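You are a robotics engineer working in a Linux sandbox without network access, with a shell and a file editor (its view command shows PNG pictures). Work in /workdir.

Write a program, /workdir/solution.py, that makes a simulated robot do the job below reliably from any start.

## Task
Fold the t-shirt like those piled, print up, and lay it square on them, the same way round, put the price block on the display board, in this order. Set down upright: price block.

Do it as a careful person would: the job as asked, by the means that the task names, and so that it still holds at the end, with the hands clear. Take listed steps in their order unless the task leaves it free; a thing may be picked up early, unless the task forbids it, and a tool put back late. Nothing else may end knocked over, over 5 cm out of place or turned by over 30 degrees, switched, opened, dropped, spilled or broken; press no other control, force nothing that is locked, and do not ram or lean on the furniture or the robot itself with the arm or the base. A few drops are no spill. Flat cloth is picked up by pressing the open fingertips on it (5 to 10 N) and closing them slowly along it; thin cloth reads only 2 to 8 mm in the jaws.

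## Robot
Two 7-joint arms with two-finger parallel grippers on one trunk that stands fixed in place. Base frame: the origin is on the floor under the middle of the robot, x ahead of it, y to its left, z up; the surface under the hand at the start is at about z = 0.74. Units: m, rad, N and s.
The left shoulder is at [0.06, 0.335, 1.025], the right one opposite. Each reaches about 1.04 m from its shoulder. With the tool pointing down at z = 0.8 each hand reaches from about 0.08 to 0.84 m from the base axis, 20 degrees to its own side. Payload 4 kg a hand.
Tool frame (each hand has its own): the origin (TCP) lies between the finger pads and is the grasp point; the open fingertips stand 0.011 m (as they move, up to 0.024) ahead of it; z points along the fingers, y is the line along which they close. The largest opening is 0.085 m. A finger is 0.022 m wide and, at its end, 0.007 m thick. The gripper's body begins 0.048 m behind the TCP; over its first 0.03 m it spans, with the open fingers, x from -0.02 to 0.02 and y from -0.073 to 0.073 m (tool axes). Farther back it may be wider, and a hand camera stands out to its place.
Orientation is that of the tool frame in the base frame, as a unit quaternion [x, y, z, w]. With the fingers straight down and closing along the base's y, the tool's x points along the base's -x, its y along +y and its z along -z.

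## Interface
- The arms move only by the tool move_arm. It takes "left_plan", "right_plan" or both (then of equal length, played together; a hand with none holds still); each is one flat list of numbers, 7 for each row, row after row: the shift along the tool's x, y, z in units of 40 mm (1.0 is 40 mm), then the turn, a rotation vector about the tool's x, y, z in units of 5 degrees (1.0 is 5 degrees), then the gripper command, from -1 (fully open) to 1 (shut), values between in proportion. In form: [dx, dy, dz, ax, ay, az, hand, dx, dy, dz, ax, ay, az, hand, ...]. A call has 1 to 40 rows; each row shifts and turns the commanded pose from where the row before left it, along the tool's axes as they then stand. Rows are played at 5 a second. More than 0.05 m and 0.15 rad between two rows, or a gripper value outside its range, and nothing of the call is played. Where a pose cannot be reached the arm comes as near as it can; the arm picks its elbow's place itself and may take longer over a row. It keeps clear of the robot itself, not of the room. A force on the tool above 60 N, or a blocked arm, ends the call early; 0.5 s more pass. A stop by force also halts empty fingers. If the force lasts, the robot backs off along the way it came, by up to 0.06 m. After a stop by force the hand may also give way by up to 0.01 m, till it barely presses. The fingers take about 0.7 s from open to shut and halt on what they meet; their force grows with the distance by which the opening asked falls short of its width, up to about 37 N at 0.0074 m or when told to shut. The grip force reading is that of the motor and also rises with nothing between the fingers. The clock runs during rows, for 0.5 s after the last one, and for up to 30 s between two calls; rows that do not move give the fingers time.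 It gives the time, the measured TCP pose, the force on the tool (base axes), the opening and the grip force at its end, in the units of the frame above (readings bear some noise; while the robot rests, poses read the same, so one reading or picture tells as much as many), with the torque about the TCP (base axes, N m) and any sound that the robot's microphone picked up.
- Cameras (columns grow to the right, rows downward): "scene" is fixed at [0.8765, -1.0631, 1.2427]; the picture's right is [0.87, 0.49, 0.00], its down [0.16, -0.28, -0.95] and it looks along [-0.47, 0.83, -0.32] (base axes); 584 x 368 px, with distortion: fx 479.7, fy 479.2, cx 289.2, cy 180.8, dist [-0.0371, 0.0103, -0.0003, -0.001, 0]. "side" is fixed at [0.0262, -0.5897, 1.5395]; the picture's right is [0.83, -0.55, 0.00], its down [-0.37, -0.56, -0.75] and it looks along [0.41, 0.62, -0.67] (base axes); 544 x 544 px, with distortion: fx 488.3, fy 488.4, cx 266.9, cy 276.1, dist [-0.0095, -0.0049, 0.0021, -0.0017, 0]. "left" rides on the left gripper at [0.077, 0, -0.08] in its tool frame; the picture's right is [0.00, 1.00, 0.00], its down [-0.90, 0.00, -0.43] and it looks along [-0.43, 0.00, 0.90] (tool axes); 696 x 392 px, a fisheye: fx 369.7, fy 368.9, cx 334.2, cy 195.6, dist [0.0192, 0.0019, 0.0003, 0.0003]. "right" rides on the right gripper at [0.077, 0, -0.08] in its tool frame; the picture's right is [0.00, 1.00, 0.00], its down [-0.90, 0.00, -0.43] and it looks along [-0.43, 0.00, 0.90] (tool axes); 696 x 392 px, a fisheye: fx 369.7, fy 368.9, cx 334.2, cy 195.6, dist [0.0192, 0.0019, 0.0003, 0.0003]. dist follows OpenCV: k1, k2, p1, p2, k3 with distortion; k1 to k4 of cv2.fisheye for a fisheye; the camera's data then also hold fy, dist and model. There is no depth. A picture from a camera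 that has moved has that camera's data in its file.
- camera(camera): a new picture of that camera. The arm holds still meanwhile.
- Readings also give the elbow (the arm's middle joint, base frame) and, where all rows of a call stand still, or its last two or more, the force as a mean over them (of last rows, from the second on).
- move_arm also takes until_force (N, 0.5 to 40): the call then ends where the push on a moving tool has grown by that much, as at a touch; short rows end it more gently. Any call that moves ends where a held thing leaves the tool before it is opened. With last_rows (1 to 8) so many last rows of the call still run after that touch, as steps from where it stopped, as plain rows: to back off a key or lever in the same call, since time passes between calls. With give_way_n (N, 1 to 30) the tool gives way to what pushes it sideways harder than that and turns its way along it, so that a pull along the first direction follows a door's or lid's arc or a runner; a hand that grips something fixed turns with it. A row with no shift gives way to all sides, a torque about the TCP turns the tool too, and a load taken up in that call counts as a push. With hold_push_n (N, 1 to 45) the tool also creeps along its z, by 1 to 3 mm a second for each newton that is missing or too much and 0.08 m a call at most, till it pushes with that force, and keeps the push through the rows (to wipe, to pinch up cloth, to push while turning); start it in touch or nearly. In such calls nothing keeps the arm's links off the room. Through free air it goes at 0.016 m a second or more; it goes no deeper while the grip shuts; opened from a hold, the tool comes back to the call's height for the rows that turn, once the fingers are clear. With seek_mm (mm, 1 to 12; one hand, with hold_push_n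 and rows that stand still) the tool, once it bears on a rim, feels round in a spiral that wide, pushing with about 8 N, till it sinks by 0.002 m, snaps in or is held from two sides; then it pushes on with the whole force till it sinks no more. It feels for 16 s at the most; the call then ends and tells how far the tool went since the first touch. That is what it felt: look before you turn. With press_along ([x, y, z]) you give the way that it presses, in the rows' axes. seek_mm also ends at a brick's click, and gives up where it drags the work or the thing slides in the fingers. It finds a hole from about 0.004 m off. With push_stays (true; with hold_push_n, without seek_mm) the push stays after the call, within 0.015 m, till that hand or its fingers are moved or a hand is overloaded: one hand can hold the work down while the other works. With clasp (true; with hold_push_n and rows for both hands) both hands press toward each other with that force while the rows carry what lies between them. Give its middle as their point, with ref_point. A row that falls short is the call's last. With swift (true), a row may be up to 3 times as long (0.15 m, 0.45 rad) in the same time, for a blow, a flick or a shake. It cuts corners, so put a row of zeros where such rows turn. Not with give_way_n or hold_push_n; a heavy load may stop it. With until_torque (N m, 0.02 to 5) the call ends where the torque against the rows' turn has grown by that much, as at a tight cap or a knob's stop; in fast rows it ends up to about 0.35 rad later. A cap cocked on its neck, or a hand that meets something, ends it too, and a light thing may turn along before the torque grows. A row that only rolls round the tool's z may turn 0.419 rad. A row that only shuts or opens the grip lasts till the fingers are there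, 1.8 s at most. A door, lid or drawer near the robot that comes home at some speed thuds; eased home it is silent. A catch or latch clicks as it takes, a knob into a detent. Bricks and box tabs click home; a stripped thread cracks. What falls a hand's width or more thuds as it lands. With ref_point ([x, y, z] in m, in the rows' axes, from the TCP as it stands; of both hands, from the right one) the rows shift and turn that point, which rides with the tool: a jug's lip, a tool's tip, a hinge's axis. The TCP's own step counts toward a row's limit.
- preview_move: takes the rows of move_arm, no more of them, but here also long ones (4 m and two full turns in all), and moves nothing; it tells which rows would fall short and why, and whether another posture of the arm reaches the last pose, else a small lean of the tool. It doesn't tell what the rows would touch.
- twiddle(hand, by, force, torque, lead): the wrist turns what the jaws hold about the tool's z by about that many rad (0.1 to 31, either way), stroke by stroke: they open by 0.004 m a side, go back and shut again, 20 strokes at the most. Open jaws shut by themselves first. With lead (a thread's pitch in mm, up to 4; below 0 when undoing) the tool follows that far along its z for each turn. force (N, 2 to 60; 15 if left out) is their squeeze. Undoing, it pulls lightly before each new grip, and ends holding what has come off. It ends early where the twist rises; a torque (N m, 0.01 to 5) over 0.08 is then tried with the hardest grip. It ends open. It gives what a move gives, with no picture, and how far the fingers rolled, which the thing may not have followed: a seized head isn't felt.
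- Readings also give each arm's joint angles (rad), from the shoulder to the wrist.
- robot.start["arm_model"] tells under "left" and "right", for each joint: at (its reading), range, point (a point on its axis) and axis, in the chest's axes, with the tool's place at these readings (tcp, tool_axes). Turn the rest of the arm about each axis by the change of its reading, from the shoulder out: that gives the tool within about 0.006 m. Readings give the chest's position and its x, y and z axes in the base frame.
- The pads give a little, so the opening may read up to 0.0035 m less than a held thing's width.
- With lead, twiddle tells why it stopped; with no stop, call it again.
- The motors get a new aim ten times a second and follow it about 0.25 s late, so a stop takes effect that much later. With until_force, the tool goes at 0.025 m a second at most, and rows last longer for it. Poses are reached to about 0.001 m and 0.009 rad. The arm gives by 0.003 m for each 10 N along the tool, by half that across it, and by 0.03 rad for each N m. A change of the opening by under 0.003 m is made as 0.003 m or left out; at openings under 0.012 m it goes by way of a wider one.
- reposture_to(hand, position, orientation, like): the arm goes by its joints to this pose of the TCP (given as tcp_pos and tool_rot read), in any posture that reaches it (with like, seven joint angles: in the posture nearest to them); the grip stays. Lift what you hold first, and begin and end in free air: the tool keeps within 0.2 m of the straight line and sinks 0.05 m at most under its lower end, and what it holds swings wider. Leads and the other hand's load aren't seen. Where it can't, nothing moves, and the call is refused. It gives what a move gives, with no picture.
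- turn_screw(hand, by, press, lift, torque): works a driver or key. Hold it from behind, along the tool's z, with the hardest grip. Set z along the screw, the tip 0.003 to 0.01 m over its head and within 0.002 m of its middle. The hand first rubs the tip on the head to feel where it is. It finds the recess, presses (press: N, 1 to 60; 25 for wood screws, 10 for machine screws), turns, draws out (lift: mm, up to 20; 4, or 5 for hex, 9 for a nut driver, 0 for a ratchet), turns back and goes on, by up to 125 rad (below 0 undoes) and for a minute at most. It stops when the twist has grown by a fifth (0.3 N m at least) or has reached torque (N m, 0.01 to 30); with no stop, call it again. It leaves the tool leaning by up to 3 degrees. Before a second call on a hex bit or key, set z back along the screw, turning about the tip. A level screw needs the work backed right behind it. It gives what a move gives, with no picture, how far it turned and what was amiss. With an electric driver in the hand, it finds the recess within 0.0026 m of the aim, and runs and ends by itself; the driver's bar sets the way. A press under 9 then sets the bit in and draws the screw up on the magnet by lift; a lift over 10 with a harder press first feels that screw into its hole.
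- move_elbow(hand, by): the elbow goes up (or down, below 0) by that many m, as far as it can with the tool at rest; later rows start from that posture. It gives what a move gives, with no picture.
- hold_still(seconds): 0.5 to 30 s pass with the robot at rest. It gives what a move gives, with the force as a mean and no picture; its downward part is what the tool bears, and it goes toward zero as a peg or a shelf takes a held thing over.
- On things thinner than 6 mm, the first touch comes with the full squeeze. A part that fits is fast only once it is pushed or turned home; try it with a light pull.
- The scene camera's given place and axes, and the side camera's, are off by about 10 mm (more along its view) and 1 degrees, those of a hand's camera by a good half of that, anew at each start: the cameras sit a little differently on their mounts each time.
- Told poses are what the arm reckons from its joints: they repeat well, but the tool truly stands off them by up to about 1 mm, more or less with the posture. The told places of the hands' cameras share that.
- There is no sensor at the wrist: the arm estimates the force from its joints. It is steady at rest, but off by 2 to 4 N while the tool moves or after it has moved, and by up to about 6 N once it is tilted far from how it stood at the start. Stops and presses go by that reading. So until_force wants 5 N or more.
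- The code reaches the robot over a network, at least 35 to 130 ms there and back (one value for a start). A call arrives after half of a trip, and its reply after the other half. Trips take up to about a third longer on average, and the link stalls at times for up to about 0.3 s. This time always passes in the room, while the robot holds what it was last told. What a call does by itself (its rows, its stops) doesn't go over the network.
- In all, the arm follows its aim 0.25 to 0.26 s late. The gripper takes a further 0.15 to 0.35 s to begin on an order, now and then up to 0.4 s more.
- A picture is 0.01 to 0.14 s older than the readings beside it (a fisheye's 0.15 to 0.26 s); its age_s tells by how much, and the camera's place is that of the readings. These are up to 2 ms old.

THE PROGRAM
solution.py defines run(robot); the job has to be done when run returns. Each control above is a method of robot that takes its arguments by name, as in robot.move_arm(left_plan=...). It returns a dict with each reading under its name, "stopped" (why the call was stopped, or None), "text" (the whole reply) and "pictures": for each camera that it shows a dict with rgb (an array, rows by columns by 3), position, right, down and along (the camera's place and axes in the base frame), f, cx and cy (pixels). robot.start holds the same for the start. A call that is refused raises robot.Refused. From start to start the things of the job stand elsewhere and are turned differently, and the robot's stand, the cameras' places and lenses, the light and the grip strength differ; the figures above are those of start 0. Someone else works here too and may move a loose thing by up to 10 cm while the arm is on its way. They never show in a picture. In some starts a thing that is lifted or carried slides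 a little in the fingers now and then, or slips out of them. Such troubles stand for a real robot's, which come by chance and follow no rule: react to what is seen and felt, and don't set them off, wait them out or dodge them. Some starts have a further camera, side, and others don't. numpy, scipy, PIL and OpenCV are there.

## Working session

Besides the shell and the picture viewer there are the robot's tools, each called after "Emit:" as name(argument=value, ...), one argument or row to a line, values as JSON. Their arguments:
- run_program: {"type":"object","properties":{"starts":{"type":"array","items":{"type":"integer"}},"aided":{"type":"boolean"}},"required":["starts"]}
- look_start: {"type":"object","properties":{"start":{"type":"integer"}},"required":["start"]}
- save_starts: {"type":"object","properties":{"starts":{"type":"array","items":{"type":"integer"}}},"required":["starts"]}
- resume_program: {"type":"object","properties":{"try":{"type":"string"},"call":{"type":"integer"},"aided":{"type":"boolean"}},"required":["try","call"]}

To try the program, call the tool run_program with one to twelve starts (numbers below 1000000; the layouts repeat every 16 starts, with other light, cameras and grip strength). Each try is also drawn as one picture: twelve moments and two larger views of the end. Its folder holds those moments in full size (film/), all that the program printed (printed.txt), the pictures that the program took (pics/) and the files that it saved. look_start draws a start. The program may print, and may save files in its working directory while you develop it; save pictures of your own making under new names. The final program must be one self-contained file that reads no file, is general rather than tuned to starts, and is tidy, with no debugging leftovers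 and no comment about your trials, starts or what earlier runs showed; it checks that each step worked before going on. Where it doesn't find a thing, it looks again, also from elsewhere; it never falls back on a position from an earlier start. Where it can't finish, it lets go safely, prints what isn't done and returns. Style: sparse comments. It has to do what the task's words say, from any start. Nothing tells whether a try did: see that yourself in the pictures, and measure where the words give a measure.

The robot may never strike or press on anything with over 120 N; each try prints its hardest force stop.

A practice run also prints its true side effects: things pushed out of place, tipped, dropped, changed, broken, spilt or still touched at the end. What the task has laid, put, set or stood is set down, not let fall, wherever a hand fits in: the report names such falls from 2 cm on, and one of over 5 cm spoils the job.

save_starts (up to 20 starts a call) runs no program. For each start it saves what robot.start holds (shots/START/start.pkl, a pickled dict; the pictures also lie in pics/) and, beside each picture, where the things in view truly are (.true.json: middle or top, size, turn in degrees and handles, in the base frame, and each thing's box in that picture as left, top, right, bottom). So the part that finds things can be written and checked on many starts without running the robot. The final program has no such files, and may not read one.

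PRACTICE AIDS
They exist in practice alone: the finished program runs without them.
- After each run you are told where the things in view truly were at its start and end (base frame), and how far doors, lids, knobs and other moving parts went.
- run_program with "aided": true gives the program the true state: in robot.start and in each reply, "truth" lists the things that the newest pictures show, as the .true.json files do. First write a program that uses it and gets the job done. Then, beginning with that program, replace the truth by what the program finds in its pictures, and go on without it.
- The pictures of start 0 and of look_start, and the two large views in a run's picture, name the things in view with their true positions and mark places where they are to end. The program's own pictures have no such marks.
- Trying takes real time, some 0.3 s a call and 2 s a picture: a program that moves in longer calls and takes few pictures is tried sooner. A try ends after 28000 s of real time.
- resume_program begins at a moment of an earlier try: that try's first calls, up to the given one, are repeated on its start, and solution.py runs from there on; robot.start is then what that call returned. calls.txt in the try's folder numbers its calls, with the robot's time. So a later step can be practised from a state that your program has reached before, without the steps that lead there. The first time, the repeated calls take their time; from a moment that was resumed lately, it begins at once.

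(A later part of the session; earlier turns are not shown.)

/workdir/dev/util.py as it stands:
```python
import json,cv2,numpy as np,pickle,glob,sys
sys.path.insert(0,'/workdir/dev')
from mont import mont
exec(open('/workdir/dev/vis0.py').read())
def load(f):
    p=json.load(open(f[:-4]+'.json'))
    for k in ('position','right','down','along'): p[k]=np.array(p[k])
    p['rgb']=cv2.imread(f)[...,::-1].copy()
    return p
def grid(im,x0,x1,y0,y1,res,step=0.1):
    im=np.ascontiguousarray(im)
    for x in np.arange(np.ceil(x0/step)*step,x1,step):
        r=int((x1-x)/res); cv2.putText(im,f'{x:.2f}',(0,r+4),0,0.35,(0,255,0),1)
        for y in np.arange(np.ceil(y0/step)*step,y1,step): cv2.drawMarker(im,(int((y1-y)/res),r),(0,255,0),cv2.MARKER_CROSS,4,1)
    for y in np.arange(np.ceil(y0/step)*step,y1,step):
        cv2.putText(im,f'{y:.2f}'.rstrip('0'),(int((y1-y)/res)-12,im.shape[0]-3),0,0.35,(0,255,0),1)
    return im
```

```bash
cd /workdir; python3 dev/tops.py 006 0 170 0.54; grep -H '!!' runs/006*/log.txt | cut -c6-200|head -20; for f in runs/006*/log.txt; do echo $f $(grep ^pinch $f | grep -o ' w=[0-9.]*' | awk -F= '$2<25{printf "%s ",$2}') / $(grep truth $f | tail -9| awk '{printf "%s ",$NF}') $(tail -n1 $f | cut -c1-22); done
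```

```text
006_start0/log.txt:   !! ['right hand out of reach, approached as far as the arm can: row 5 (row 5: joint 4 at its end (1 is at the shoulder); short by 0.018 m and 0.052 rad)'] [1.072, 0.6, 0.223
006_start0/log.txt:   !! ['right hand out of reach, approached as far as the arm can: row 3 (row 3: joint 4 at its end (1 is at the shoulder); short by 0.017 m and 0.0 rad)'] [1.148, 0.578, 0.25,
006_start0/log.txt:   !! ['left hand out of reach, approached as far as the arm can: row 12 (row 12: joint 4 at its end (1 is at the shoulder); short by 0.005 m and 0.017 rad)'] [0.265, 0.766, -0
006_start0/log.txt:   !! ['left hand out of reach, approached as far as the arm can: row 4 (row 4: joint 4, 6 at its end (1 is at the shoulder); short by 0.021 m and 0.0 rad)'] [0.044, 1.225, -1.
006_start1/log.txt:   !! ['right hand out of reach, approached as far as the arm can: row 3 (row 3: the arm would meet the other arm; short by 0.017 m and 0.0 rad)'] [0.124, 0.712, -0.578, 1.21, 
006_start1/log.txt:   !! ['left hand out of reach, approached as far as the arm can: row 5 (row 5: joint 7 at its end (1 is at the shoulder); short by 0.004 m and 0.017 rad)'] [0.51, 1.47, -1.672
006_start1/log.txt:   !! ['left hand out of reach, approached as far as the arm can: row 3 (row 3: joint 7 at its end (1 is at the shoulder); short by 0.015 m and 0.0 rad)'] [0.513, 1.468, -1.67,
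006_start1/log.txt:   !! ['left hand out of reach, approached as far as the arm can: row 5 (row 5: joint 7 at its end (1 is at the shoulder); short by 0.005 m and 0.035 rad)'] [-0.014, 1.845, -2.
006_start1/log.txt:   !! ['left hand out of reach, approached as far as the arm can: row 1 (row 1: joint 7 at its end (1 is at the shoulder); short by 0.024 m and 0.122 rad)'] [-0.014, 1.845, -2.
006_start1/log.txt:   !! ['left hand out of reach, approached as far as the arm can: row 1 (row 1: joint 7 at its end (1 is at the shoulder); short by 0.02 m and 0.122 rad)'] [-0.014, 1.845, -2.3
006_start1/log.txt:   !! ['left hand out of reach, approached as far as the arm can: row 1 (row 1: joint 7 at its end (1 is at the shoulder); short by 0.027 m and 0.122 rad)'] [-0.016, 1.838, -2.
006_start13/log.txt:   !! ['right hand out of reach, approached as far as the arm can: row 6 (row 6: joint 4 at its end (1 is at the shoulder); short by 0.041 m and 0.087 rad)'] [1.531, 0.857, 0.
006_start13/log.txt:   !! ['right hand out of reach, approached as far as the arm can: row 3 (row 3: joint 4 at its end (1 is at the shoulder); short by 0.016 m and 0.0 rad)'] [1.614, 0.848, 0.52
006_start13/log.txt:   !! ['right hand out of reach, approached as far as the arm can: row 24 (row 24: joint 5, 7 at its end (1 is at the shoulder); short by 0.012 m and 0.244 rad)'] [0.909, 0.61
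006_start13/log.txt:   !! ['right hand out of reach, approached as far as the arm can: row 6 (row 6: joint 7 at its end (1 is at the shoulder); short by 0.02 m and 0.017 rad)'] [1.012, 1.379, 1.0
006_start13/log.txt:   !! ['right hand out of reach, approached as far as the arm can: row 1 (row 1: joint 7 at its end (1 is at the shoulder); short by 0.017 m and 0.017 rad)'] [1.014, 1.408, 1.
006_start13/log.txt:   !! ['left hand out of reach, approached as far as the arm can: row 3 (row 3: joint 4 at its end (1 is at the shoulder); short by 0.025 m and 0.0 rad)', 'the left forearm le
006_start13/log.txt:   !! ['the left forearm leant on something, up to 6 N'] [0.094, 0.824, -0.468, 0.614, 0.38, 1.496, 1.119] [-1.07, 1.197, -1.775, 1.374, -1.916, -1.829, 2.754]
006_start15/log.txt:   !! ['right hand out of reach, approached as far as the arm can: row 5 (row 5: joint 4 at its end (1 is at the shoulder); short by 0.021 m and 0.052 rad)'] [0.969, 0.586, 0.
006_start15/log.txt:   !! ['right hand out of reach, approached as far as the arm can: row 3 (row 3: joint 4 at its end (1 is at the shoulder); short by 0.018 m and 0.0 rad)'] [1.045, 0.565, 0.14
runs/006_start0/log.txt 3.9 3.9 2.8 4.8 0.0 2.8 3.7 2.3 2.3 3.9 / 0.789 0.79 0.801 0.803 0.803 0.802 0.802 1.086 0.842 end t=102.5 real=563 |
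runs/006_start1/log.txt 3.2 2.7 2.7 4.5 0.0 3.5 2.5 2.0 3.5 / 0.79 0.788 0.814 0.789 0.789 0.804 0.804 0.804 0.804 end t=96.9 real=474 |
runs/006_start13/log.txt 2.4 2.4 2.8 0.0 0.0 3.6 2.8 / 0.787 0.785 0.79 0.784 0.784 0.784 0.784 0.784 0.784 end t=114.6 real=377 |
runs/006_start14/log.txt 4.3 4.3 2.9 0.0 0.5 / 0.881 0.779 0.946 truth [[0.771, 0.22
runs/006_start15/log.txt 4.0 4.0 2.3 5.9 0.0 2.9 2.9 3.2 2.3 23.6 / 0.793 0.829 0.807 0.808 0.807 0.807 0.808 0.808 1.079 truth [[0.572, 0.33
runs/006_start16/log.txt 5.2 4.8 2.7 3.2 0.0 / 0.88 0.781 0.955 truth [[0.748, 0.04
runs/006_start17/log.txt 3.2 3.2 2.8 2.8 0.0 2.0 / 0.781 0.781 0.786 0.784 0.784 0.784 0.784 0.784 0.784 end t=106.9 real=397 |
runs/006_start4/log.txt 2.9 2.9 2.9 2.9 / 0.875 0.772 0.9 truth [[0.774, -0.2
runs/006_start6/log.txt 2.9 2.9 2.9 3.2 0.0 2.9 0.0 0.0 2.5 3.2 / 0.796 0.797 0.797 0.797 0.797 0.803 0.803 1.068 0.834 end t=111.2 real=545 |
runs/006_start7/log.txt 4.8 4.8 2.8 3.6 3.1 3.1 2.8 4.5 / 0.879 0.776 0.906 0.806 0.805 0.802 0.797 0.808 0.808 pinch t=71.0 real=430
runs/006_start8/log.txt 4.4 4.4 2.8 3.6 4.0 4.0 3.2 3.6 / 0.883 0.78 0.906 0.835 0.832 0.832 0.804 0.811 0.811 pinch t=71.9 real=421
runs/006_start9/log.txt 3.6 3.2 2.9 2.5 0.0 3.2 1.4 2.2 1.4 5.8 / 0.793 0.79 0.793 0.796 0.796 0.795 0.795 1.087 0.848 end t=112.0 real=545 |
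```

View /tmp/m1.jpg

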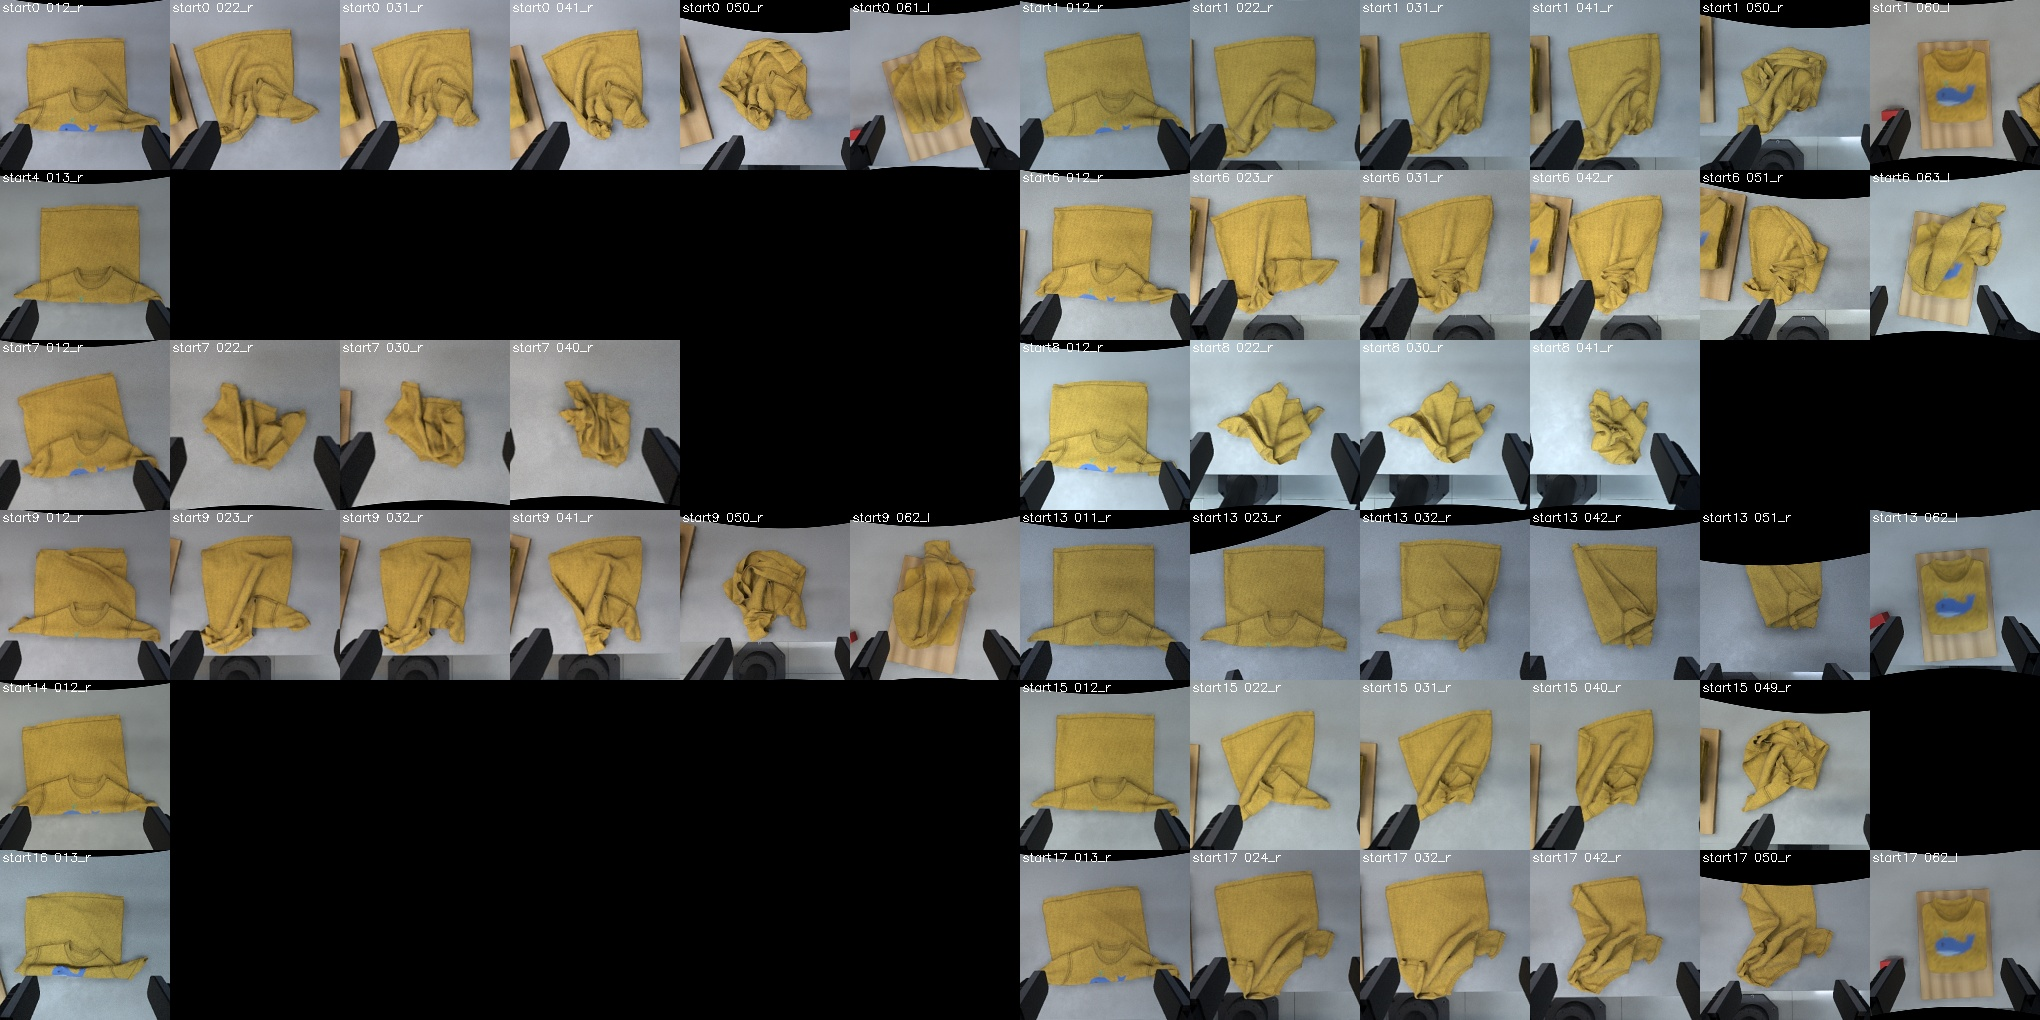

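```bash
cd /workdir; ls; ls dev; wc -l dev/*.py; cat dev/core1.py
```

```text
dev
pics
runs
shots
solution.py
start0
core0.py
core1.py
e1.py
e2.py
e3.py
e4.py
e5.py
ids.py
mont.py
p1.py
show.sh
tops.py
util.py
v1.py
vis0.py
  108 dev/core0.py
  171 dev/core1.py
   18 dev/e1.py
   14 dev/e2.py
   32 dev/e3.py
   51 dev/e4.py
   79 dev/e5.py
    6 dev/ids.py
   18 dev/mont.py
   48 dev/p1.py
   27 dev/tops.py
   17 dev/util.py
   42 dev/v1.py
   26 dev/vis0.py
  657 total
import time
import numpy as np
import cv2
from scipy.spatial.transform import Rotation as Rot

HANDS = ("left", "right")
SHOULDER = {"left": np.array([0.06, 0.335, 1.025]), "right": np.array([0.06, -0.335, 1.025])}
FLIP = np.diag([1.0, -1.0, -1.0])
TZ = 0.74

def unit(a):
    return np.array([np.cos(np.radians(a)), np.sin(np.radians(a))])
def azim(v):
    return float(np.degrees(np.arctan2(v[1], v[0])))
def wrap(a, half=180):
    return (a + half) % (2 * half) - half
def frame(o):
    """o = (lean x, lean y, spin), degrees"""
    return (Rot.from_rotvec([o[1], -o[0], 0], degrees=True) * Rot.from_euler("z", o[2], degrees=True)).as_matrix() @ FLIP
def tip_ahead(w):
    s = (w / 2 - 0.005) / 0.057
    return 0.024 - 0.057 * (1 - np.sqrt(1 - s * s))
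def tip_drop(o, w):
    R = frame(o)
    return abs(R[2, 0]) * 0.011 + abs(R[2, 1]) * (w / 2 + 0.007)
def reach_lean(h, p, limit=0.70):
    d = np.array(p[:2]) - SHOULDER[h][:2]
    z = p[2] if len(p) > 2 else TZ
    for a in range(0, 80):
        if np.hypot(np.linalg.norm(d) - 0.333 * np.sin(np.radians(a)), z + 0.333 * np.cos(np.radians(a)) - 1.025) < limit:
            break
    return a, azim(d)
def W(xy, z, o, w):
    """state: fingertip x, y, height of the lowest tip corner over the table, lean x, lean y, spin, opening"""
    return np.array([xy[0], xy[1], z, o[0], o[1], o[2], w], float)
def O(lean, az, spin):
    return np.array([*(lean * unit(az)), spin])
def tcp_of(s):
    R = frame(s[3:6]); w = max(s[6], 0)
    return np.array([s[0], s[1], TZ + s[2] + tip_drop(s[3:6], w)]) - R[:, 2] * tip_ahead(w), R

def strain(h, s):
    """how far the wrist is beyond the arm's reach (m) and joint 6 beyond its range (deg)"""
    p, R = tcp_of(s)
    v = p - 0.31 * R[:, 2] - SHOULDER[h]
    d = np.linalg.norm(v)
    u = v / d
    up = np.array([0, 0, 1.0]) - u[2] * u
    up /= np.linalg.norm(up)
    a = np.arccos(np.clip((d * d + 0.3143 ** 2 - 0.4208 ** 2) / (2 * d * 0.3143), -1, 1))
    fore = np.cos(a) * u - np.sin(a) * up
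    return d - 0.705, np.degrees(np.arccos(np.clip(fore @ R[:, 2], -1, 1))) - 108

def fit(h, s, along=None):
    s = np.array(s, float)
    u = unit(azim(s[:2] - SHOULDER[h][:2]))
    if along is not None:
        v = unit(along); v = v * np.sign(v @ u)
        u = v if v @ u > 0.6 else (u + v) / np.linalg.norm(u + v)
    for _ in range(120):
        if max(strain(h, s)) <= 0 or np.hypot(s[3], s[4]) > 85: break
        s[3:5] += u
    return s

def spin_for(h, p, closing, near=None):
    az = azim(np.array(p[:2]) - SHOULDER[h][:2])
    near = az if near is None else near
    return near + wrap(closing + 90 - near, 90)

class Bot:
    def __init__(self, robot):
        self.r = robot
        self.s = robot.start
        self.w = {h: (0.0 if self.width(h) < 0.015 else min(self.width(h), 0.085)) for h in HANDS}
        self.t0 = time.time()
        self.cmd = {h: (self.pos(h), self.rot(h)) for h in HANDS}
        self.st = {h: self.measure(h) for h in HANDS}
        self.tr = None
        self.note(self.s)
    def note(self, r):
        for t in r.get("truth", []):
            if t["name"] == "yellow t-shirt": self.tr = t
    def pos(self, h): return np.array(self.s[h + "_tcp_pos"], float)
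    def rot(self, h): return Rot.from_quat(self.s[h + "_tool_rot"]).as_matrix()
    def width(self, h): return self.s[h + "_gripper_width"]
    def measure(self, h):
        R = self.rot(h); z = R[:, 2]
        lean = np.degrees(np.arccos(np.clip(-z[2], -1, 1))) * unit(azim(z))
        spin = azim((frame([*lean, 0]) @ FLIP).T @ R[:, 0])
        q7 = np.degrees(self.s[h + "_joint angles"][6]) * (-1 if h == "left" else 1)
        ref = azim(self.pos(h) - SHOULDER[h]) + q7
        o = [*lean, ref + wrap(spin - ref)]
        w = self.w[h]
        tip = self.pos(h) + z * tip_ahead(w)
        return W(tip, tip[2] - TZ - tip_drop(o, w), o, w)
    def log(self, tag=""):
        s = self.s
        print(f"{tag} t={s['t']:.1f} real={time.time()-self.t0:.0f}", *[f"| {h[0]} e={np.round(1000*(self.pos(h)-self.cmd[h][0]),1).tolist()} w={self.width(h)*1000:.1f} ff={s[h+'_finger_force']} F={s[h+'_ft_force']} el={s[h+'_elbow'][2]:.2f} o={np.round(self.st[h][3:6]).astype(int).tolist()}" for h in HANDS])
    def play(self, tracks, **kw):
        n = max(len(t) for t in tracks.values())
        for a in range(0, n, 40):
            plans = {}
            for h, tr in tracks.items():
                tr = list(tr) + [tr[-1]] * (n - len(tr))
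                p, R = self.cmd[h]
                rows = []
                for s in tr[a:a + 40]:
                    q, Q = tcp_of(s)
                    rows += list(R.T @ (q - p) / 0.04) + list(np.degrees(Rot.from_matrix(R.T @ Q).as_rotvec()) / 5) + [np.clip(1 - 2 * s[6] / 0.085, -1, 1)]
                    p, R = q, Q
                self.w[h], self.cmd[h], self.st[h] = s[6], (p, R), s
                plans[h + "_plan"] = [float(v) for v in rows]
            self.s = self.r.move_arm(**plans, **kw)
            self.note(self.s)
            extra = [l for l in self.s["text"].split("\n") if not l.startswith(("t:", "left_", "right_", "chest", "left joints", "right joints", "stops so far"))]
            if extra: print("   !!", extra, self.s["left_joint angles"], self.s["right_joint angles"])
            for h in HANDS:
                if self.s["stopped"] or np.linalg.norm(self.pos(h) - self.cmd[h][0]) > 0.012:
                    self.cmd[h] = (self.pos(h), self.rot(h)); self.st[h] = self.measure(h)
            if self.s["stopped"]:
                break
        return self.s
    def go(self, left=None, right=None, step=0.045, turn=8, **kw):
        """each hand: list of states; step: one value or one for each leg (>=1: number of rows)"""
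        ways = {h: (w if isinstance(w, list) else [w]) for h, w in (("left", left), ("right", right)) if w is not None}
        cur = {h: self.st[h] for h in ways}
        tracks = {h: [] for h in ways}
        for k in range(max(len(w) for w in ways.values())):
            st = step[min(k, len(step) - 1)] if isinstance(step, (list, tuple)) else step
            nxt = {h: fit(h, w[min(k, len(w) - 1)]) for h, w in ways.items()}
            n = int(st) if st >= 1 else max(1, *[int(np.ceil(max(np.linalg.norm(tcp_of(nxt[h])[0] - tcp_of(cur[h])[0]) / st, np.linalg.norm(nxt[h][3:6] - cur[h][3:6]) / turn * 1.1))) for h in ways])
            while True:
                leg = {h: [cur[h]] + [fit(h, cur[h] + (nxt[h] - cur[h]) * i / n) for i in range(1, n + 1)] for h in ways}
                lim = 2.9 if kw.get("swift") else 0.98
                ps = [[tcp_of(s) for s in l] for l in leg.values()]
                if all(np.linalg.norm(p[0] - q[0]) < 0.05 * lim and Rot.from_matrix(p[1].T @ q[1]).magnitude() < 0.15 * lim for l in ps for p, q in zip(l, l[1:])) or n > 60: break
                n += 1
            for h in ways:
                tracks[h] += leg[h][1:]
            cur = nxt
        return self.play(tracks, **kw)
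    def fast(self, **kw):
        return self.go(step=0.08, turn=16, swift=True, **kw)
    def cam(self, *names):
        for name in names:
            r = self.r.camera(camera=name)
            self.note(r)
        if self.tr: print("   truth", self.tr["own_corners"], self.tr["neck"], self.tr["lies_open"], self.tr["top_z"])
        return r["pictures"][name]

def truth(s, name):
    return [t for t in s["truth"] if t["name"] == name]


def mod(s, xy=None, z=None, o=None, w=None, d=None):
    s = s.copy()
    if xy is not None: s[:2] = xy[:2]
    if z is not None: s[2] = z
    if o is not None: s[3:3 + len(o)] = o
    if w is not None: s[6] = w
    if d is not None: s[:len(d)] += d
    return s

def pinch(b, fast=True, high=0.1, **at):
    if fast:
        b.fast(**{h: mod(s, z=high) for h, s in at.items()})
    b.go(step=[0.045, 0.045, 1, 1, 1], **{h: [mod(s, z=0.06), mod(s, z=0.012), s, mod(s, w=0), mod(s, w=0)] for h, s in at.items()})
    b.log("pinch")

def view(h, xy, z=0.42, spin=0):
    return W(xy, z, O(25, spin, spin), 0.085)
```

```bash
cd /workdir; cat dev/vis0.py dev/ids.py dev/v1.py dev/p1.py dev/e5.py; cat dev/util.py dev/tops.py dev/mont.py dev/show.sh
```

```text
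TABLE_Z = 0.74

def project(pic, P):
    d = np.asarray(P, float) - pic["position"]
    x, y, z = d @ pic["right"], d @ pic["down"], d @ pic["along"]
    k = list(pic.get("dist", [0] * 5))
    if pic.get("model") == "fisheye":
        r = np.hypot(x, y) + 1e-9
        t = np.arctan2(r, z)
        t2 = t * t
        s = t * (1 + t2 * (k[0] + t2 * (k[1] + t2 * (k[2] + t2 * k[3])))) / r
        u, v, ok = x * s, y * s, t < 1.4
    else:
        ok = z > 0.05
        x, y = x / np.maximum(z, 0.05), y / np.maximum(z, 0.05)
        r2 = x * x + y * y
        ok = ok & (r2 < 1.5)
        s = 1 + r2 * (k[0] + r2 * (k[1] + r2 * k[4]))
        u = x * s + 2 * k[2] * x * y + k[3] * (r2 + 2 * x * x)
        v = y * s + k[2] * (r2 + 2 * y * y) + 2 * k[3] * x * y
    return np.stack([np.where(ok, pic["cx"] + pic["f"] * u, -99), np.where(ok, pic["cy"] + pic.get("fy", pic["f"]) * v, -99)], -1)

def topdown(pic, x0, x1, y0, y1, res=0.002, z=TABLE_Z):
    X, Y = np.meshgrid(np.arange(x1, x0, -res), np.arange(y1, y0, -res), indexing="ij")
    uv = project(pic, np.stack([X, Y, np.full_like(X, z)], -1)).astype(np.float32)
    return cv2.remap(pic["rgb"], uv[..., 0], uv[..., 1], cv2.INTER_CUBIC)
IDS = {0: [0.4288, 0.1665, 1.0565], 1: [0.5384, 0.0755, 1.0217], 2: [0.4541, 0.0714, 1.0341], 3: [0.4498, 0.0975, 1.0614], 4: [0.3767, -0.0062, 1.005], 5: [0.4985, 0.2154, 1.0482], 6: [0.4175, 0.1927, 1.1034], 7: [0.447, 0.1087, 1.0628], 8: [0.4322, 0.1574, 1.0598], 9: [0.5007, 0.2107, 1.0575], 10: [0.5014, 0.2101, 1.0189], 11: [0.498, 0.2174, 1.0058], 12: [0.5326, 0.3309, 1.0037], 13: [0.5228, 0.15, 1.0247], 14: [0.4148, 0.5577, 1.1125], 15: [0.4734, 0.2669, 1.038], 16: [0.4968, 0.2186, 1.0204], 17: [0.4532, 0.0805, 1.1069], 18: [0.4409, 0.1294, 1.0635], 19: [0.4495, 0.097, 1.0518]}
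EDGES = {0: (0.295, -0.545), 4: (0.285, -0.735), 6: (0.485, -0.54), 14: (0.285, -0.14), 7: (0.235, -0.59), 9: (0.435, -0.61), 1: (0.425, -0.69), 13: (0.375, -0.64)}
def start_id(robot):
    return min(IDS, key=lambda s: np.linalg.norm(np.array(IDS[s]) - robot.start["left_tcp_pos"]))
def print(*a):
    with open("log.txt", "a") as f: f.write(" ".join(str(x) for x in a) + "\n")
def outline(pic, box, z=0.745, res=0.002):
    t = topdown(pic, *box, res, z).astype(np.float32)
    f = pic["rgb"].reshape(-1, 3).astype(np.float32)
    grey = f[(f.min(1) > 0.72 * f.max(1)) & (f.max(1) > 70)]
    t = cv2.GaussianBlur(t / np.median(grey, 0), (0, 0), 0.7)
    y = 1 - t[..., 2] / (np.minimum(t[..., 0], 1.25 * t[..., 1]) + 0.02)
    m = ((y > 0.42) & (t[..., 0] > 0.15)).astype(np.uint8)
    m = cv2.morphologyEx(m, cv2.MORPH_OPEN, np.ones((3, 3)))
    c = max(cv2.findContours(m, cv2.RETR_EXTERNAL, cv2.CHAIN_APPROX_NONE)[0], key=cv2.contourArea)[:, 0]
    return np.stack([box[1] - c[:, 1] * res, box[3] - c[:, 0] * res], 1)

def extreme(C, d):
    s = C @ d
    return C[s > s.max() - 0.002].mean(0)

def arc(s, q, top, o_end, n=6, z_end=0.015):
    out = []
    for i in range(1, n + 1):
        f = (1 - np.cos(np.pi * i / n)) / 2 * 0.5 + 0.5 * i / n
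        out.append(W(s[:2] + f * (q - s[:2]), top * np.sin(np.pi * i / n) + z_end * i / n, s[3:6] + (np.array(o_end) - s[3:6]) * i / n, 0))
    return out

def let_go(b, away, w=0.02, far=0.04):
    b.go(step=[1, 1, 0.025, 0.045], **{h: [mod(b.st[h], w=w), mod(b.st[h], w=w), mod(b.st[h], w=w, d=[*(far * a), 0.002]), mod(b.st[h], w=w, d=[*((far + 0.02) * a), 0.07])] for h, a in away.items()})

def first_lay(b, xh, yc):
    oc = np.array(b.tr["own_corners"])[:, :2]
    az = azim(oc[3] - SHOULDER["left"][:2]); sL = fit("left", W(oc[3], 0, O(15, az, az), 0.04))
    az = azim(oc[2] - SHOULDER["right"][:2]); sR = fit("right", W(oc[2], 0, O(0, az, az), 0.04))
    b.fast(left=[mod(sL, z=0.22, d=[0, 0.1]), mod(sL, z=0.12)], right=mod(sR, z=0.22, d=[0, -0.12]))
    pinch(b, fast=False, left=sL)
    b.go(left=[mod(sL, z=0.08, w=0, d=[0, 0.03]), mod(sL, z=0.12, w=0, d=[0, 0.15])], right=[mod(sR, z=0.2, d=[0, -0.08]), mod(sR, z=0.15)])
    b.cam("right")
    oc = np.array(b.tr["own_corners"])[:, :2]
    pinch(b, fast=False, right=mod(sR, xy=oc[2]))
    def pair(x, z, half, lean=0, inw=20, w=0):
        return W([x, yc + half], z, [lean, -inw, -60], w), W([x, yc - half], z, [lean, inw, 60], w)
    both(b, [[mod(b.st[h], z=0.17) for h in HANDS], pair(xh - 0.15, 0.37, 0.2), pair(xh + 0.02, 0.36, 0.215), pair(xh + 0.0, 0.27, 0.218), pair(xh - 0.17, 0.1, 0.218), pair(xh - 0.28, 0.015, 0.215, inw=35)]); b.log("laid")
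    let_go(b, {"left": np.array([0, 1.0]), "right": np.array([0, -1.0])}, 0.03, 0.03)

def both(b, ps, **kw):
    b.go(left=[p[0] for p in ps], right=[p[1] for p in ps], **kw)
def open_out(b, xe, yc, hemclose=0, inset=0.012):
    oc = np.array(b.tr["own_corners"])[:, :2]
    az = azim(oc[3] - SHOULDER["left"][:2]); sL = fit("left", W(oc[3], 0, O(15, az, az), 0.04))
    az = azim(oc[2] - SHOULDER["right"][:2]); sR = fit("right", W(oc[2], 0, O(0, az, az), 0.04))
    b.fast(left=[mod(sL, z=0.22, d=[0, 0.1]), mod(sL, z=0.12)], right=mod(sR, z=0.22, d=[0, -0.12]))
    pinch(b, fast=False, left=sL)
    b.go(left=[mod(sL, z=0.08, w=0, d=[0, 0.03]), mod(sL, z=0.12, w=0, d=[0, 0.15])], right=[mod(sR, z=0.2, d=[0, -0.08]), mod(sR, z=0.15)])
    b.cam("right")
    oc = np.array(b.tr["own_corners"])[:, :2]
    pinch(b, fast=False, right=mod(sR, xy=oc[2]))
    def pair(x, z, half, lean=0, inw=20, w=0):
        return W([x, yc + half], z, [lean, -inw, -60], w), W([x, yc - half], z, [lean, inw, 60], w)
    def both(ps, **kw):
        b.go(left=[p[0] for p in ps], right=[p[1] for p in ps], **kw)
    both([[mod(b.st[h], z=0.17) for h in HANDS], pair(xe + 0.15, 0.38, 0.2), pair(xe + 0.02, 0.38, 0.215), pair(xe + 0.03, 0.28, 0.22), pair(xe + 0.2, 0.1, 0.22), pair(xe + 0.36, 0.015, 0.22)]); b.log("laid")
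    both([pair(xe + 0.36, 0.015, 0.22, w=0.04), pair(xe + 0.36, 0.08, 0.26, w=0.06)])
    b.fast(left=W([xe + 0.15, yc + 0.3], 0.2, [0, -10, -90], 0.04), right=view("right", [xe + 0.15, yc], 0.35))
    b.cam("right")
    oc = np.array(b.tr["own_corners"])[:, :2]
    u = (oc[0] - oc[1]) / np.linalg.norm(oc[0] - oc[1]); v = np.array([u[1], -u[0]])
    a = azim(v)
    sL = fit("left", W(oc[0] - u * inset + v * inset, 0, O(10, a - hemclose, a - 90 - hemclose), 0.04), a - 90 - hemclose)
    sR = fit("right", W(oc[1] + u * inset + v * inset, 0, O(10, a + hemclose, a - 90 + hemclose), 0.04), a - 90 + hemclose)
    if hemclose > 30: sL[5] += 180
    pinch(b, left=sL, right=sR)
    half = 0.15 - inset
    def pair(x, z, half=half, lean=0, inw=15, w=0):
        return W([x, yc + half], z, [lean, -inw, sL[5] - a + (hemclose if hemclose < 80 else 0)], w), W([x, yc - half], z, [lean, inw, sR[5] - a - (hemclose if hemclose < 80 else 0)], w)
    both([pair(xe + 0.15, 0.2), pair(xe + 0.12, 0.5), pair(xe + 0.0, 0.48)]); b.log("hang")
    b.cam("scene")
    both([pair(xe + 0.0, 0.40), pair(xe + 0.08, 0.3), pair(xe + 0.3, 0.09), pair(xe + 0.46, 0.012)]); b.log("laid")
    return pair, both

def shirt_frame(b):
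    oc = np.array(b.tr["own_corners"])[:, :2]
    m = (oc[0] + oc[1]) / 2; n = np.array(b.tr["neck"])[:2]
    v = (m - n) / np.linalg.norm(m - n); u = np.array([-v[1], v[0]])
    return oc, n, u, v

def arc(s, q, top, o_end, n=6, z_end=0.015):
    out = []
    for i in range(1, n + 1):
        f = (1 - np.cos(np.pi * i / n)) / 2 * 0.5 + 0.5 * i / n
        out.append(W(s[:2] + f * (q - s[:2]), top * np.sin(np.pi * i / n) + z_end * i / n, s[3:6] + (np.array(o_end) - s[3:6]) * i / n, 0))
    return out

def let_go(b, away, w=0.025):
    b.go(step=[1, 0.02, 0.045], **{h: [mod(b.st[h], w=w), mod(b.st[h], w=w, d=[*(0.03 * a), 0.002]), mod(b.st[h], w=w, d=[*(0.05 * a), 0.07])] for h, a in away.items()})
def run(robot):
    b = Bot(robot)
    key = start_id(robot)
    xe, ye = {**EDGES, 5: (0.33, -0.47), 15: (0.28, -0.53), 8: (0.35, -0.6), 11: (0.37, -0.55), 10: (0.37, -0.56), 2: (0.38, -0.62)}[key % 16]
    yc = float(np.clip(0, ye + 0.28, ye + 0.38))
    x0 = max(xe - 0.01, 0.34)
    box = (x0 - 0.08, x0 + 0.56, yc - 0.3, yc + 0.28)
    un, g, tw = {0: ("S1", 1, 0.06), 16: ("S2", 2, 0.06), 14: ("S3", 3, 0.06), 7: ("N1", 1, 0.08), 4: ("N2", 2, 0.08), 1: ("S1", 2, 0.045),
                 17: ("S2", 3, 0.045), 13: ("S3", 1, 0.08), 9: ("S4", 2, 0.06), 6: ("S4", 1, 0.06), 15: ("S1", 3, 0.08), 8: ("N1", 3, 0.045)}[key]
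    pile = truth(robot.start, "display board")[0]
    first_lay(b, x0 + 0.47, yc)
    def overview(dx=0.2, z=0.42):
        b.fast(left=W([x0 + 0.15, yc + 0.36], 0.2, [0, -10, 0], 0.04), right=view("right", [x0 + dx, yc], z))
        return outline(b.cam("right"), box)
    def axes():
        oc = np.array(b.tr["own_corners"])[:, :2]
        m = (oc[0] + oc[1]) / 2; n = np.array(b.tr["neck"])[:2]
        v = (m - n) / np.linalg.norm(m - n)
        return n, np.array([-v[1], v[0]]), v
    def grasp(h, p, closing, lean, w=0.035, z=0.0, near=None):
        return fit(h, W(p, z, [*lean, spin_for(h, p, closing, near)], w), closing + 90)
    C = overview(0.24, 0.36)
    n = np.array(b.tr["neck"])[:2]; v = unit(6); u = unit(96)
    SG = (("left", 1), ("right", -1))
    if un[0] == "S":
        lat, inset, closing, z, w = {"S1": (0.172, 0.006, 20, 0.0, 0.03), "S2": (0.11, 0.008, 22, 0.005, 0.035), "S3": (0.11, 0.016, -68, 0.002, 0.03), "S4": (0.13, 0.02, 22, 0.002, 0.025)}[un]
        ss = {h: grasp(h, n + sg * lat * u + v * (0.012 - (lat - 0.055) * 0.42 - inset), 6 + sg * closing, -sg * 15 * u, w, z, -sg * 60) for h, sg in SG}
        pinch(b, **ss)
        drop = (lat - 0.055) * 0.42
        def pair(x, z, lean): return [W([x, yc + sg * lat], z, [lean, -sg * 15, ss[h][5]], 0) for h, sg in SG]
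        both(b, [[mod(ss[h], z=0.05, w=0, d=[-0.03]) for h in HANDS], pair(x0 + 0.24, 0.2, 10)])
        b.cam("scene")
        both(b, [pair(x0 + 0.12, 0.08, 30), pair(x0 + drop, 0.006, 45)])
        let_go(b, {h: -v for h in HANDS})
    else:
        p = n - v * (0.006 if un == "N1" else 0.05)
        s = grasp("right", p, 6 if un == "N1" else 96, [0, 0], 0.03, 0.003, 45)
        pinch(b, right=s)
        b.go(right=[mod(s, z=0.05, w=0, d=[-0.02]), W([x0 + 0.2, yc], 0.15, [10, 0, s[5]], 0)])
        b.cam("scene")
        b.go(right=[W([x0 + 0.08, yc], 0.08, [30, 0, s[5]], 0), W([x0 + 0.01, yc], 0.006, [45, 0, s[5]], 0)])
        let_go(b, {"right": -v})
    C = overview()
    n, u, v = axes()
    HALF = 0.09
    for h, sg in SG[::-1]:
        tip = extreme(C[(C - n) @ v < 0.27], sg * u)
        a = azim(v)
        if g == 1: s = grasp(h, tip - sg * u * 0.012, a + 90, -sg * u * 10)
        if g == 2: s = grasp(h, tip - sg * u * 0.016, a, -sg * u * 25, 0.04, near=-sg * 60)
        if g == 3: s = grasp(h, extreme(C[(C - n) @ v < 0.27][(C[(C - n) @ v < 0.27] - n) @ u * sg > 0.17], unit(a + sg * 55)) - unit(a + sg * 55) * 0.008, a + sg * 60, -sg * u * 10) if ((C - n) @ u * sg).max() > 0.175 else grasp(h, tip - sg * u * 0.012, a + 90, -sg * u * 10)
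        if h == "left": b.fast(right=W([x0 + 0.15, yc - 0.3], 0.2, [0, 0, 0], 0.04), left=mod(s, z=0.1))
        pinch(b, **{h: s})
        r = sg * (s[:2] - n) @ u - HALF
        b.go(**{h: arc(s, s[:2] - 2 * r * sg * u, 0.6 * r, [0, sg * 45, s[5]], z_end=0.018)}); b.log("folded")
        b.cam("scene")
        let_go(b, {h: -sg * u}, far=0.05)
        C = overview()
    b.cam("scene")
    def corner(sg): return extreme(C, v + sg * u)
    ss = {h: grasp(h, corner(sg) - v * 0.018 - sg * u * 0.012, azim(u), -sg * u * 12, 0.04) for h, sg in SG}
    pinch(b, **ss)
    b.go(**{h: arc(ss[h], n + v * 0.035 + sg * u * min(0.08, abs((ss[h][:2] - n) @ u)), 0.13, [50, -sg * 12, ss[h][5]], 8, 0.022) for h, sg in SG}); b.log("half")
    let_go(b, {h: -v for h in HANDS})
    C = overview(0.1, 0.3)
    b.cam("scene")
    p = n + v * (((C - n) @ v)[abs((C - n) @ u) < 0.03].max() + 0.008 - tw / 2)
    s = grasp("left", p, azim(v), -10 * v, tw, 0.0, near=-60)
    b.fast(right=W([x0 + 0.15, yc - 0.3], 0.2, [0, 0, 0], 0.04), left=mod(s, z=0.1))
    pinch(b, fast=False, left=s)
    pv = unit(pile["yaw"] + 90); pc = np.array(pile["top"][:2]) + pv * 0.164
    sp = s[5] + azim(pv) - azim(v)
    def at(d, z, lean): return W(pc + pv * d, z, [*(lean * pv), sp], 0)
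    b.go(left=[mod(s, z=0.1, w=0, d=-0.03 * v), mod(s, z=0.22, w=0, d=-0.12 * v), mod(s, z=0.31, w=0, d=-0.1 * v), at(0.12, 0.31, 0)]); b.log("carry")
    b.cam("scene")
    b.go(left=[at(0.115, 0.265, 0), at(0.04, 0.19, 20), at(-0.05, 0.11, 45), at(-0.095, 0.058, 65)], step=0.03); b.log("placed")
    let_go(b, {"left": -pv}, 0.035)
    b.fast(left=view("left", pc - [0.02, 0], 0.3))
    b.cam("left", "scene"); b.log("end")
import json,cv2,numpy as np,pickle,glob,sys
sys.path.insert(0,'/workdir/dev')
from mont import mont
exec(open('/workdir/dev/vis0.py').read())
def load(f):
    p=json.load(open(f[:-4]+'.json'))
    for k in ('position','right','down','along'): p[k]=np.array(p[k])
    p['rgb']=cv2.imread(f)[...,::-1].copy()
    return p
def grid(im,x0,x1,y0,y1,res,step=0.1):
    im=np.ascontiguousarray(im)
    for x in np.arange(np.ceil(x0/step)*step,x1,step):
        r=int((x1-x)/res); cv2.putText(im,f'{x:.2f}',(0,r+4),0,0.35,(0,255,0),1)
        for y in np.arange(np.ceil(y0/step)*step,y1,step): cv2.drawMarker(im,(int((y1-y)/res),r),(0,255,0),cv2.MARKER_CROSS,4,1)
    for y in np.arange(np.ceil(y0/step)*step,y1,step):
        cv2.putText(im,f'{y:.2f}'.rstrip('0'),(int((y1-y)/res)-12,im.shape[0]-3),0,0.35,(0,255,0),1)
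    return im
import sys; sys.path.insert(0,'/workdir/dev')
from util import *
import os,re
# tops.py run-prefix [skip] [size]: top-down views of the high hand pictures, one row for each try
pre=sys.argv[1]; skip=int(sys.argv[2]) if len(sys.argv)>2 else 0; N=int(sys.argv[3]) if len(sys.argv)>3 else 260; S=float(sys.argv[4]) if len(sys.argv)>4 else 0.6
rows=[]
for R in sorted(glob.glob(f'/workdir/runs/{pre}*'),key=lambda r:[int(x) for x in re.findall(r'\d+',r)]):
    row=[]
    for f in sorted(glob.glob(R+'/pics/*.png')):
        if '/000_' in f or 'scene' in f or 'side' in f: continue
        p=load(f)
        if p['position'][2]<1.03: continue
        c=p['position']+p['along']*(p['position'][2]-0.74)/-p['along'][2]
        t=topdown(p,c[0]-0.3,c[0]+0.3,c[1]-0.3,c[1]+0.3,0.005).astype(float)
        m=((t[...,2]<0.45*t[...,0])&(t[...,1]>0.6*t[...,0])).astype(np.uint8)
        n,l,st,ce=cv2.connectedComponentsWithStats(m)
        if n>1:
            k=1+np.argmax(st[1:,4]); c=[c[0]+0.3-0.005*(st[k,1]+st[k,3]/2),c[1]+0.3-0.005*(st[k,0]+st[k,2]/2)]
        t=np.ascontiguousarray(topdown(p,c[0]-S/2,c[0]+S/2,c[1]-S/2,c[1]+S/2,S/N,0.748)[:N,:N,::-1])
        cv2.putText(t,R.split('/')[-1][4:]+' '+os.path.basename(f)[:5],(2,11),0,0.4,(255,255,255),1)
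        row.append(t)
    rows.append(row[skip:])
n=max(len(r) for r in rows)
rows=[np.hstack(r+[np.zeros((N,N,3),np.uint8)]*(n-len(r))) for r in rows]
k=max(1,2100//(n*N))
rows+=[rows[0]*0]*(-len(rows)%k)
cv2.imwrite('/tmp/m1.jpg',np.vstack([np.hstack(rows[i:i+k]) for i in range(0,len(rows),k)]))
import cv2,numpy as np,sys
def mont(ims,cols,w=None,labels=None):
    ims=[cv2.imread(i) if isinstance(i,str) else i for i in ims]
    w=w or ims[0].shape[1]
    ims=[cv2.resize(i,(w,int(i.shape[0]*w/i.shape[1])),interpolation=cv2.INTER_AREA) for i in ims]
    h=int(np.median([i.shape[0] for i in ims])*1.0) if len(set(i.shape[0] for i in ims))==1 else min(max(i.shape[0] for i in ims),int(w*0.68))
    ims=[i if i.shape[0]<=h else cv2.resize(i,(int(w*h/i.shape[0]),h),interpolation=cv2.INTER_AREA) for i in ims]
    rows=(len(ims)+cols-1)//cols
    out=np.zeros((rows*h,cols*w,3),np.uint8)
    for k,i in enumerate(ims):
        if i.ndim==2: i=cv2.cvtColor(i,cv2.COLOR_GRAY2BGR)
        i=i.copy()
        if labels: cv2.putText(i,str(labels[k]),(4,14),0,0.45,(0,0,0),3);cv2.putText(i,str(labels[k]),(4,14),0,0.45,(255,255,255),1)
        out[k//cols*h:k//cols*h+i.shape[0],k%cols*w:k%cols*w+i.shape[1]]=i
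    return out
if __name__=='__main__':
    out,cols,w=sys.argv[1],int(sys.argv[2]),int(sys.argv[3]); fs=sys.argv[4:]
    cv2.imwrite(out,mont(fs,cols,w,[f[-34:] for f in fs]))
#!/bin/bash
# show.sh nlast [cols] [width] [glob] [lines]
cd /workdir
RS=$(ls -d runs/* | tail -${1:-1})
python3 dev/mont.py /tmp/m1.jpg ${2:-4} ${3:-480} $(for R in $RS; do ls $R/pics/${4:-*}.png | grep -v /000_; done)
for R in $RS; do echo $R; cut -c1-330 $R/printed.txt | tail -${5:-40}; done; date
```

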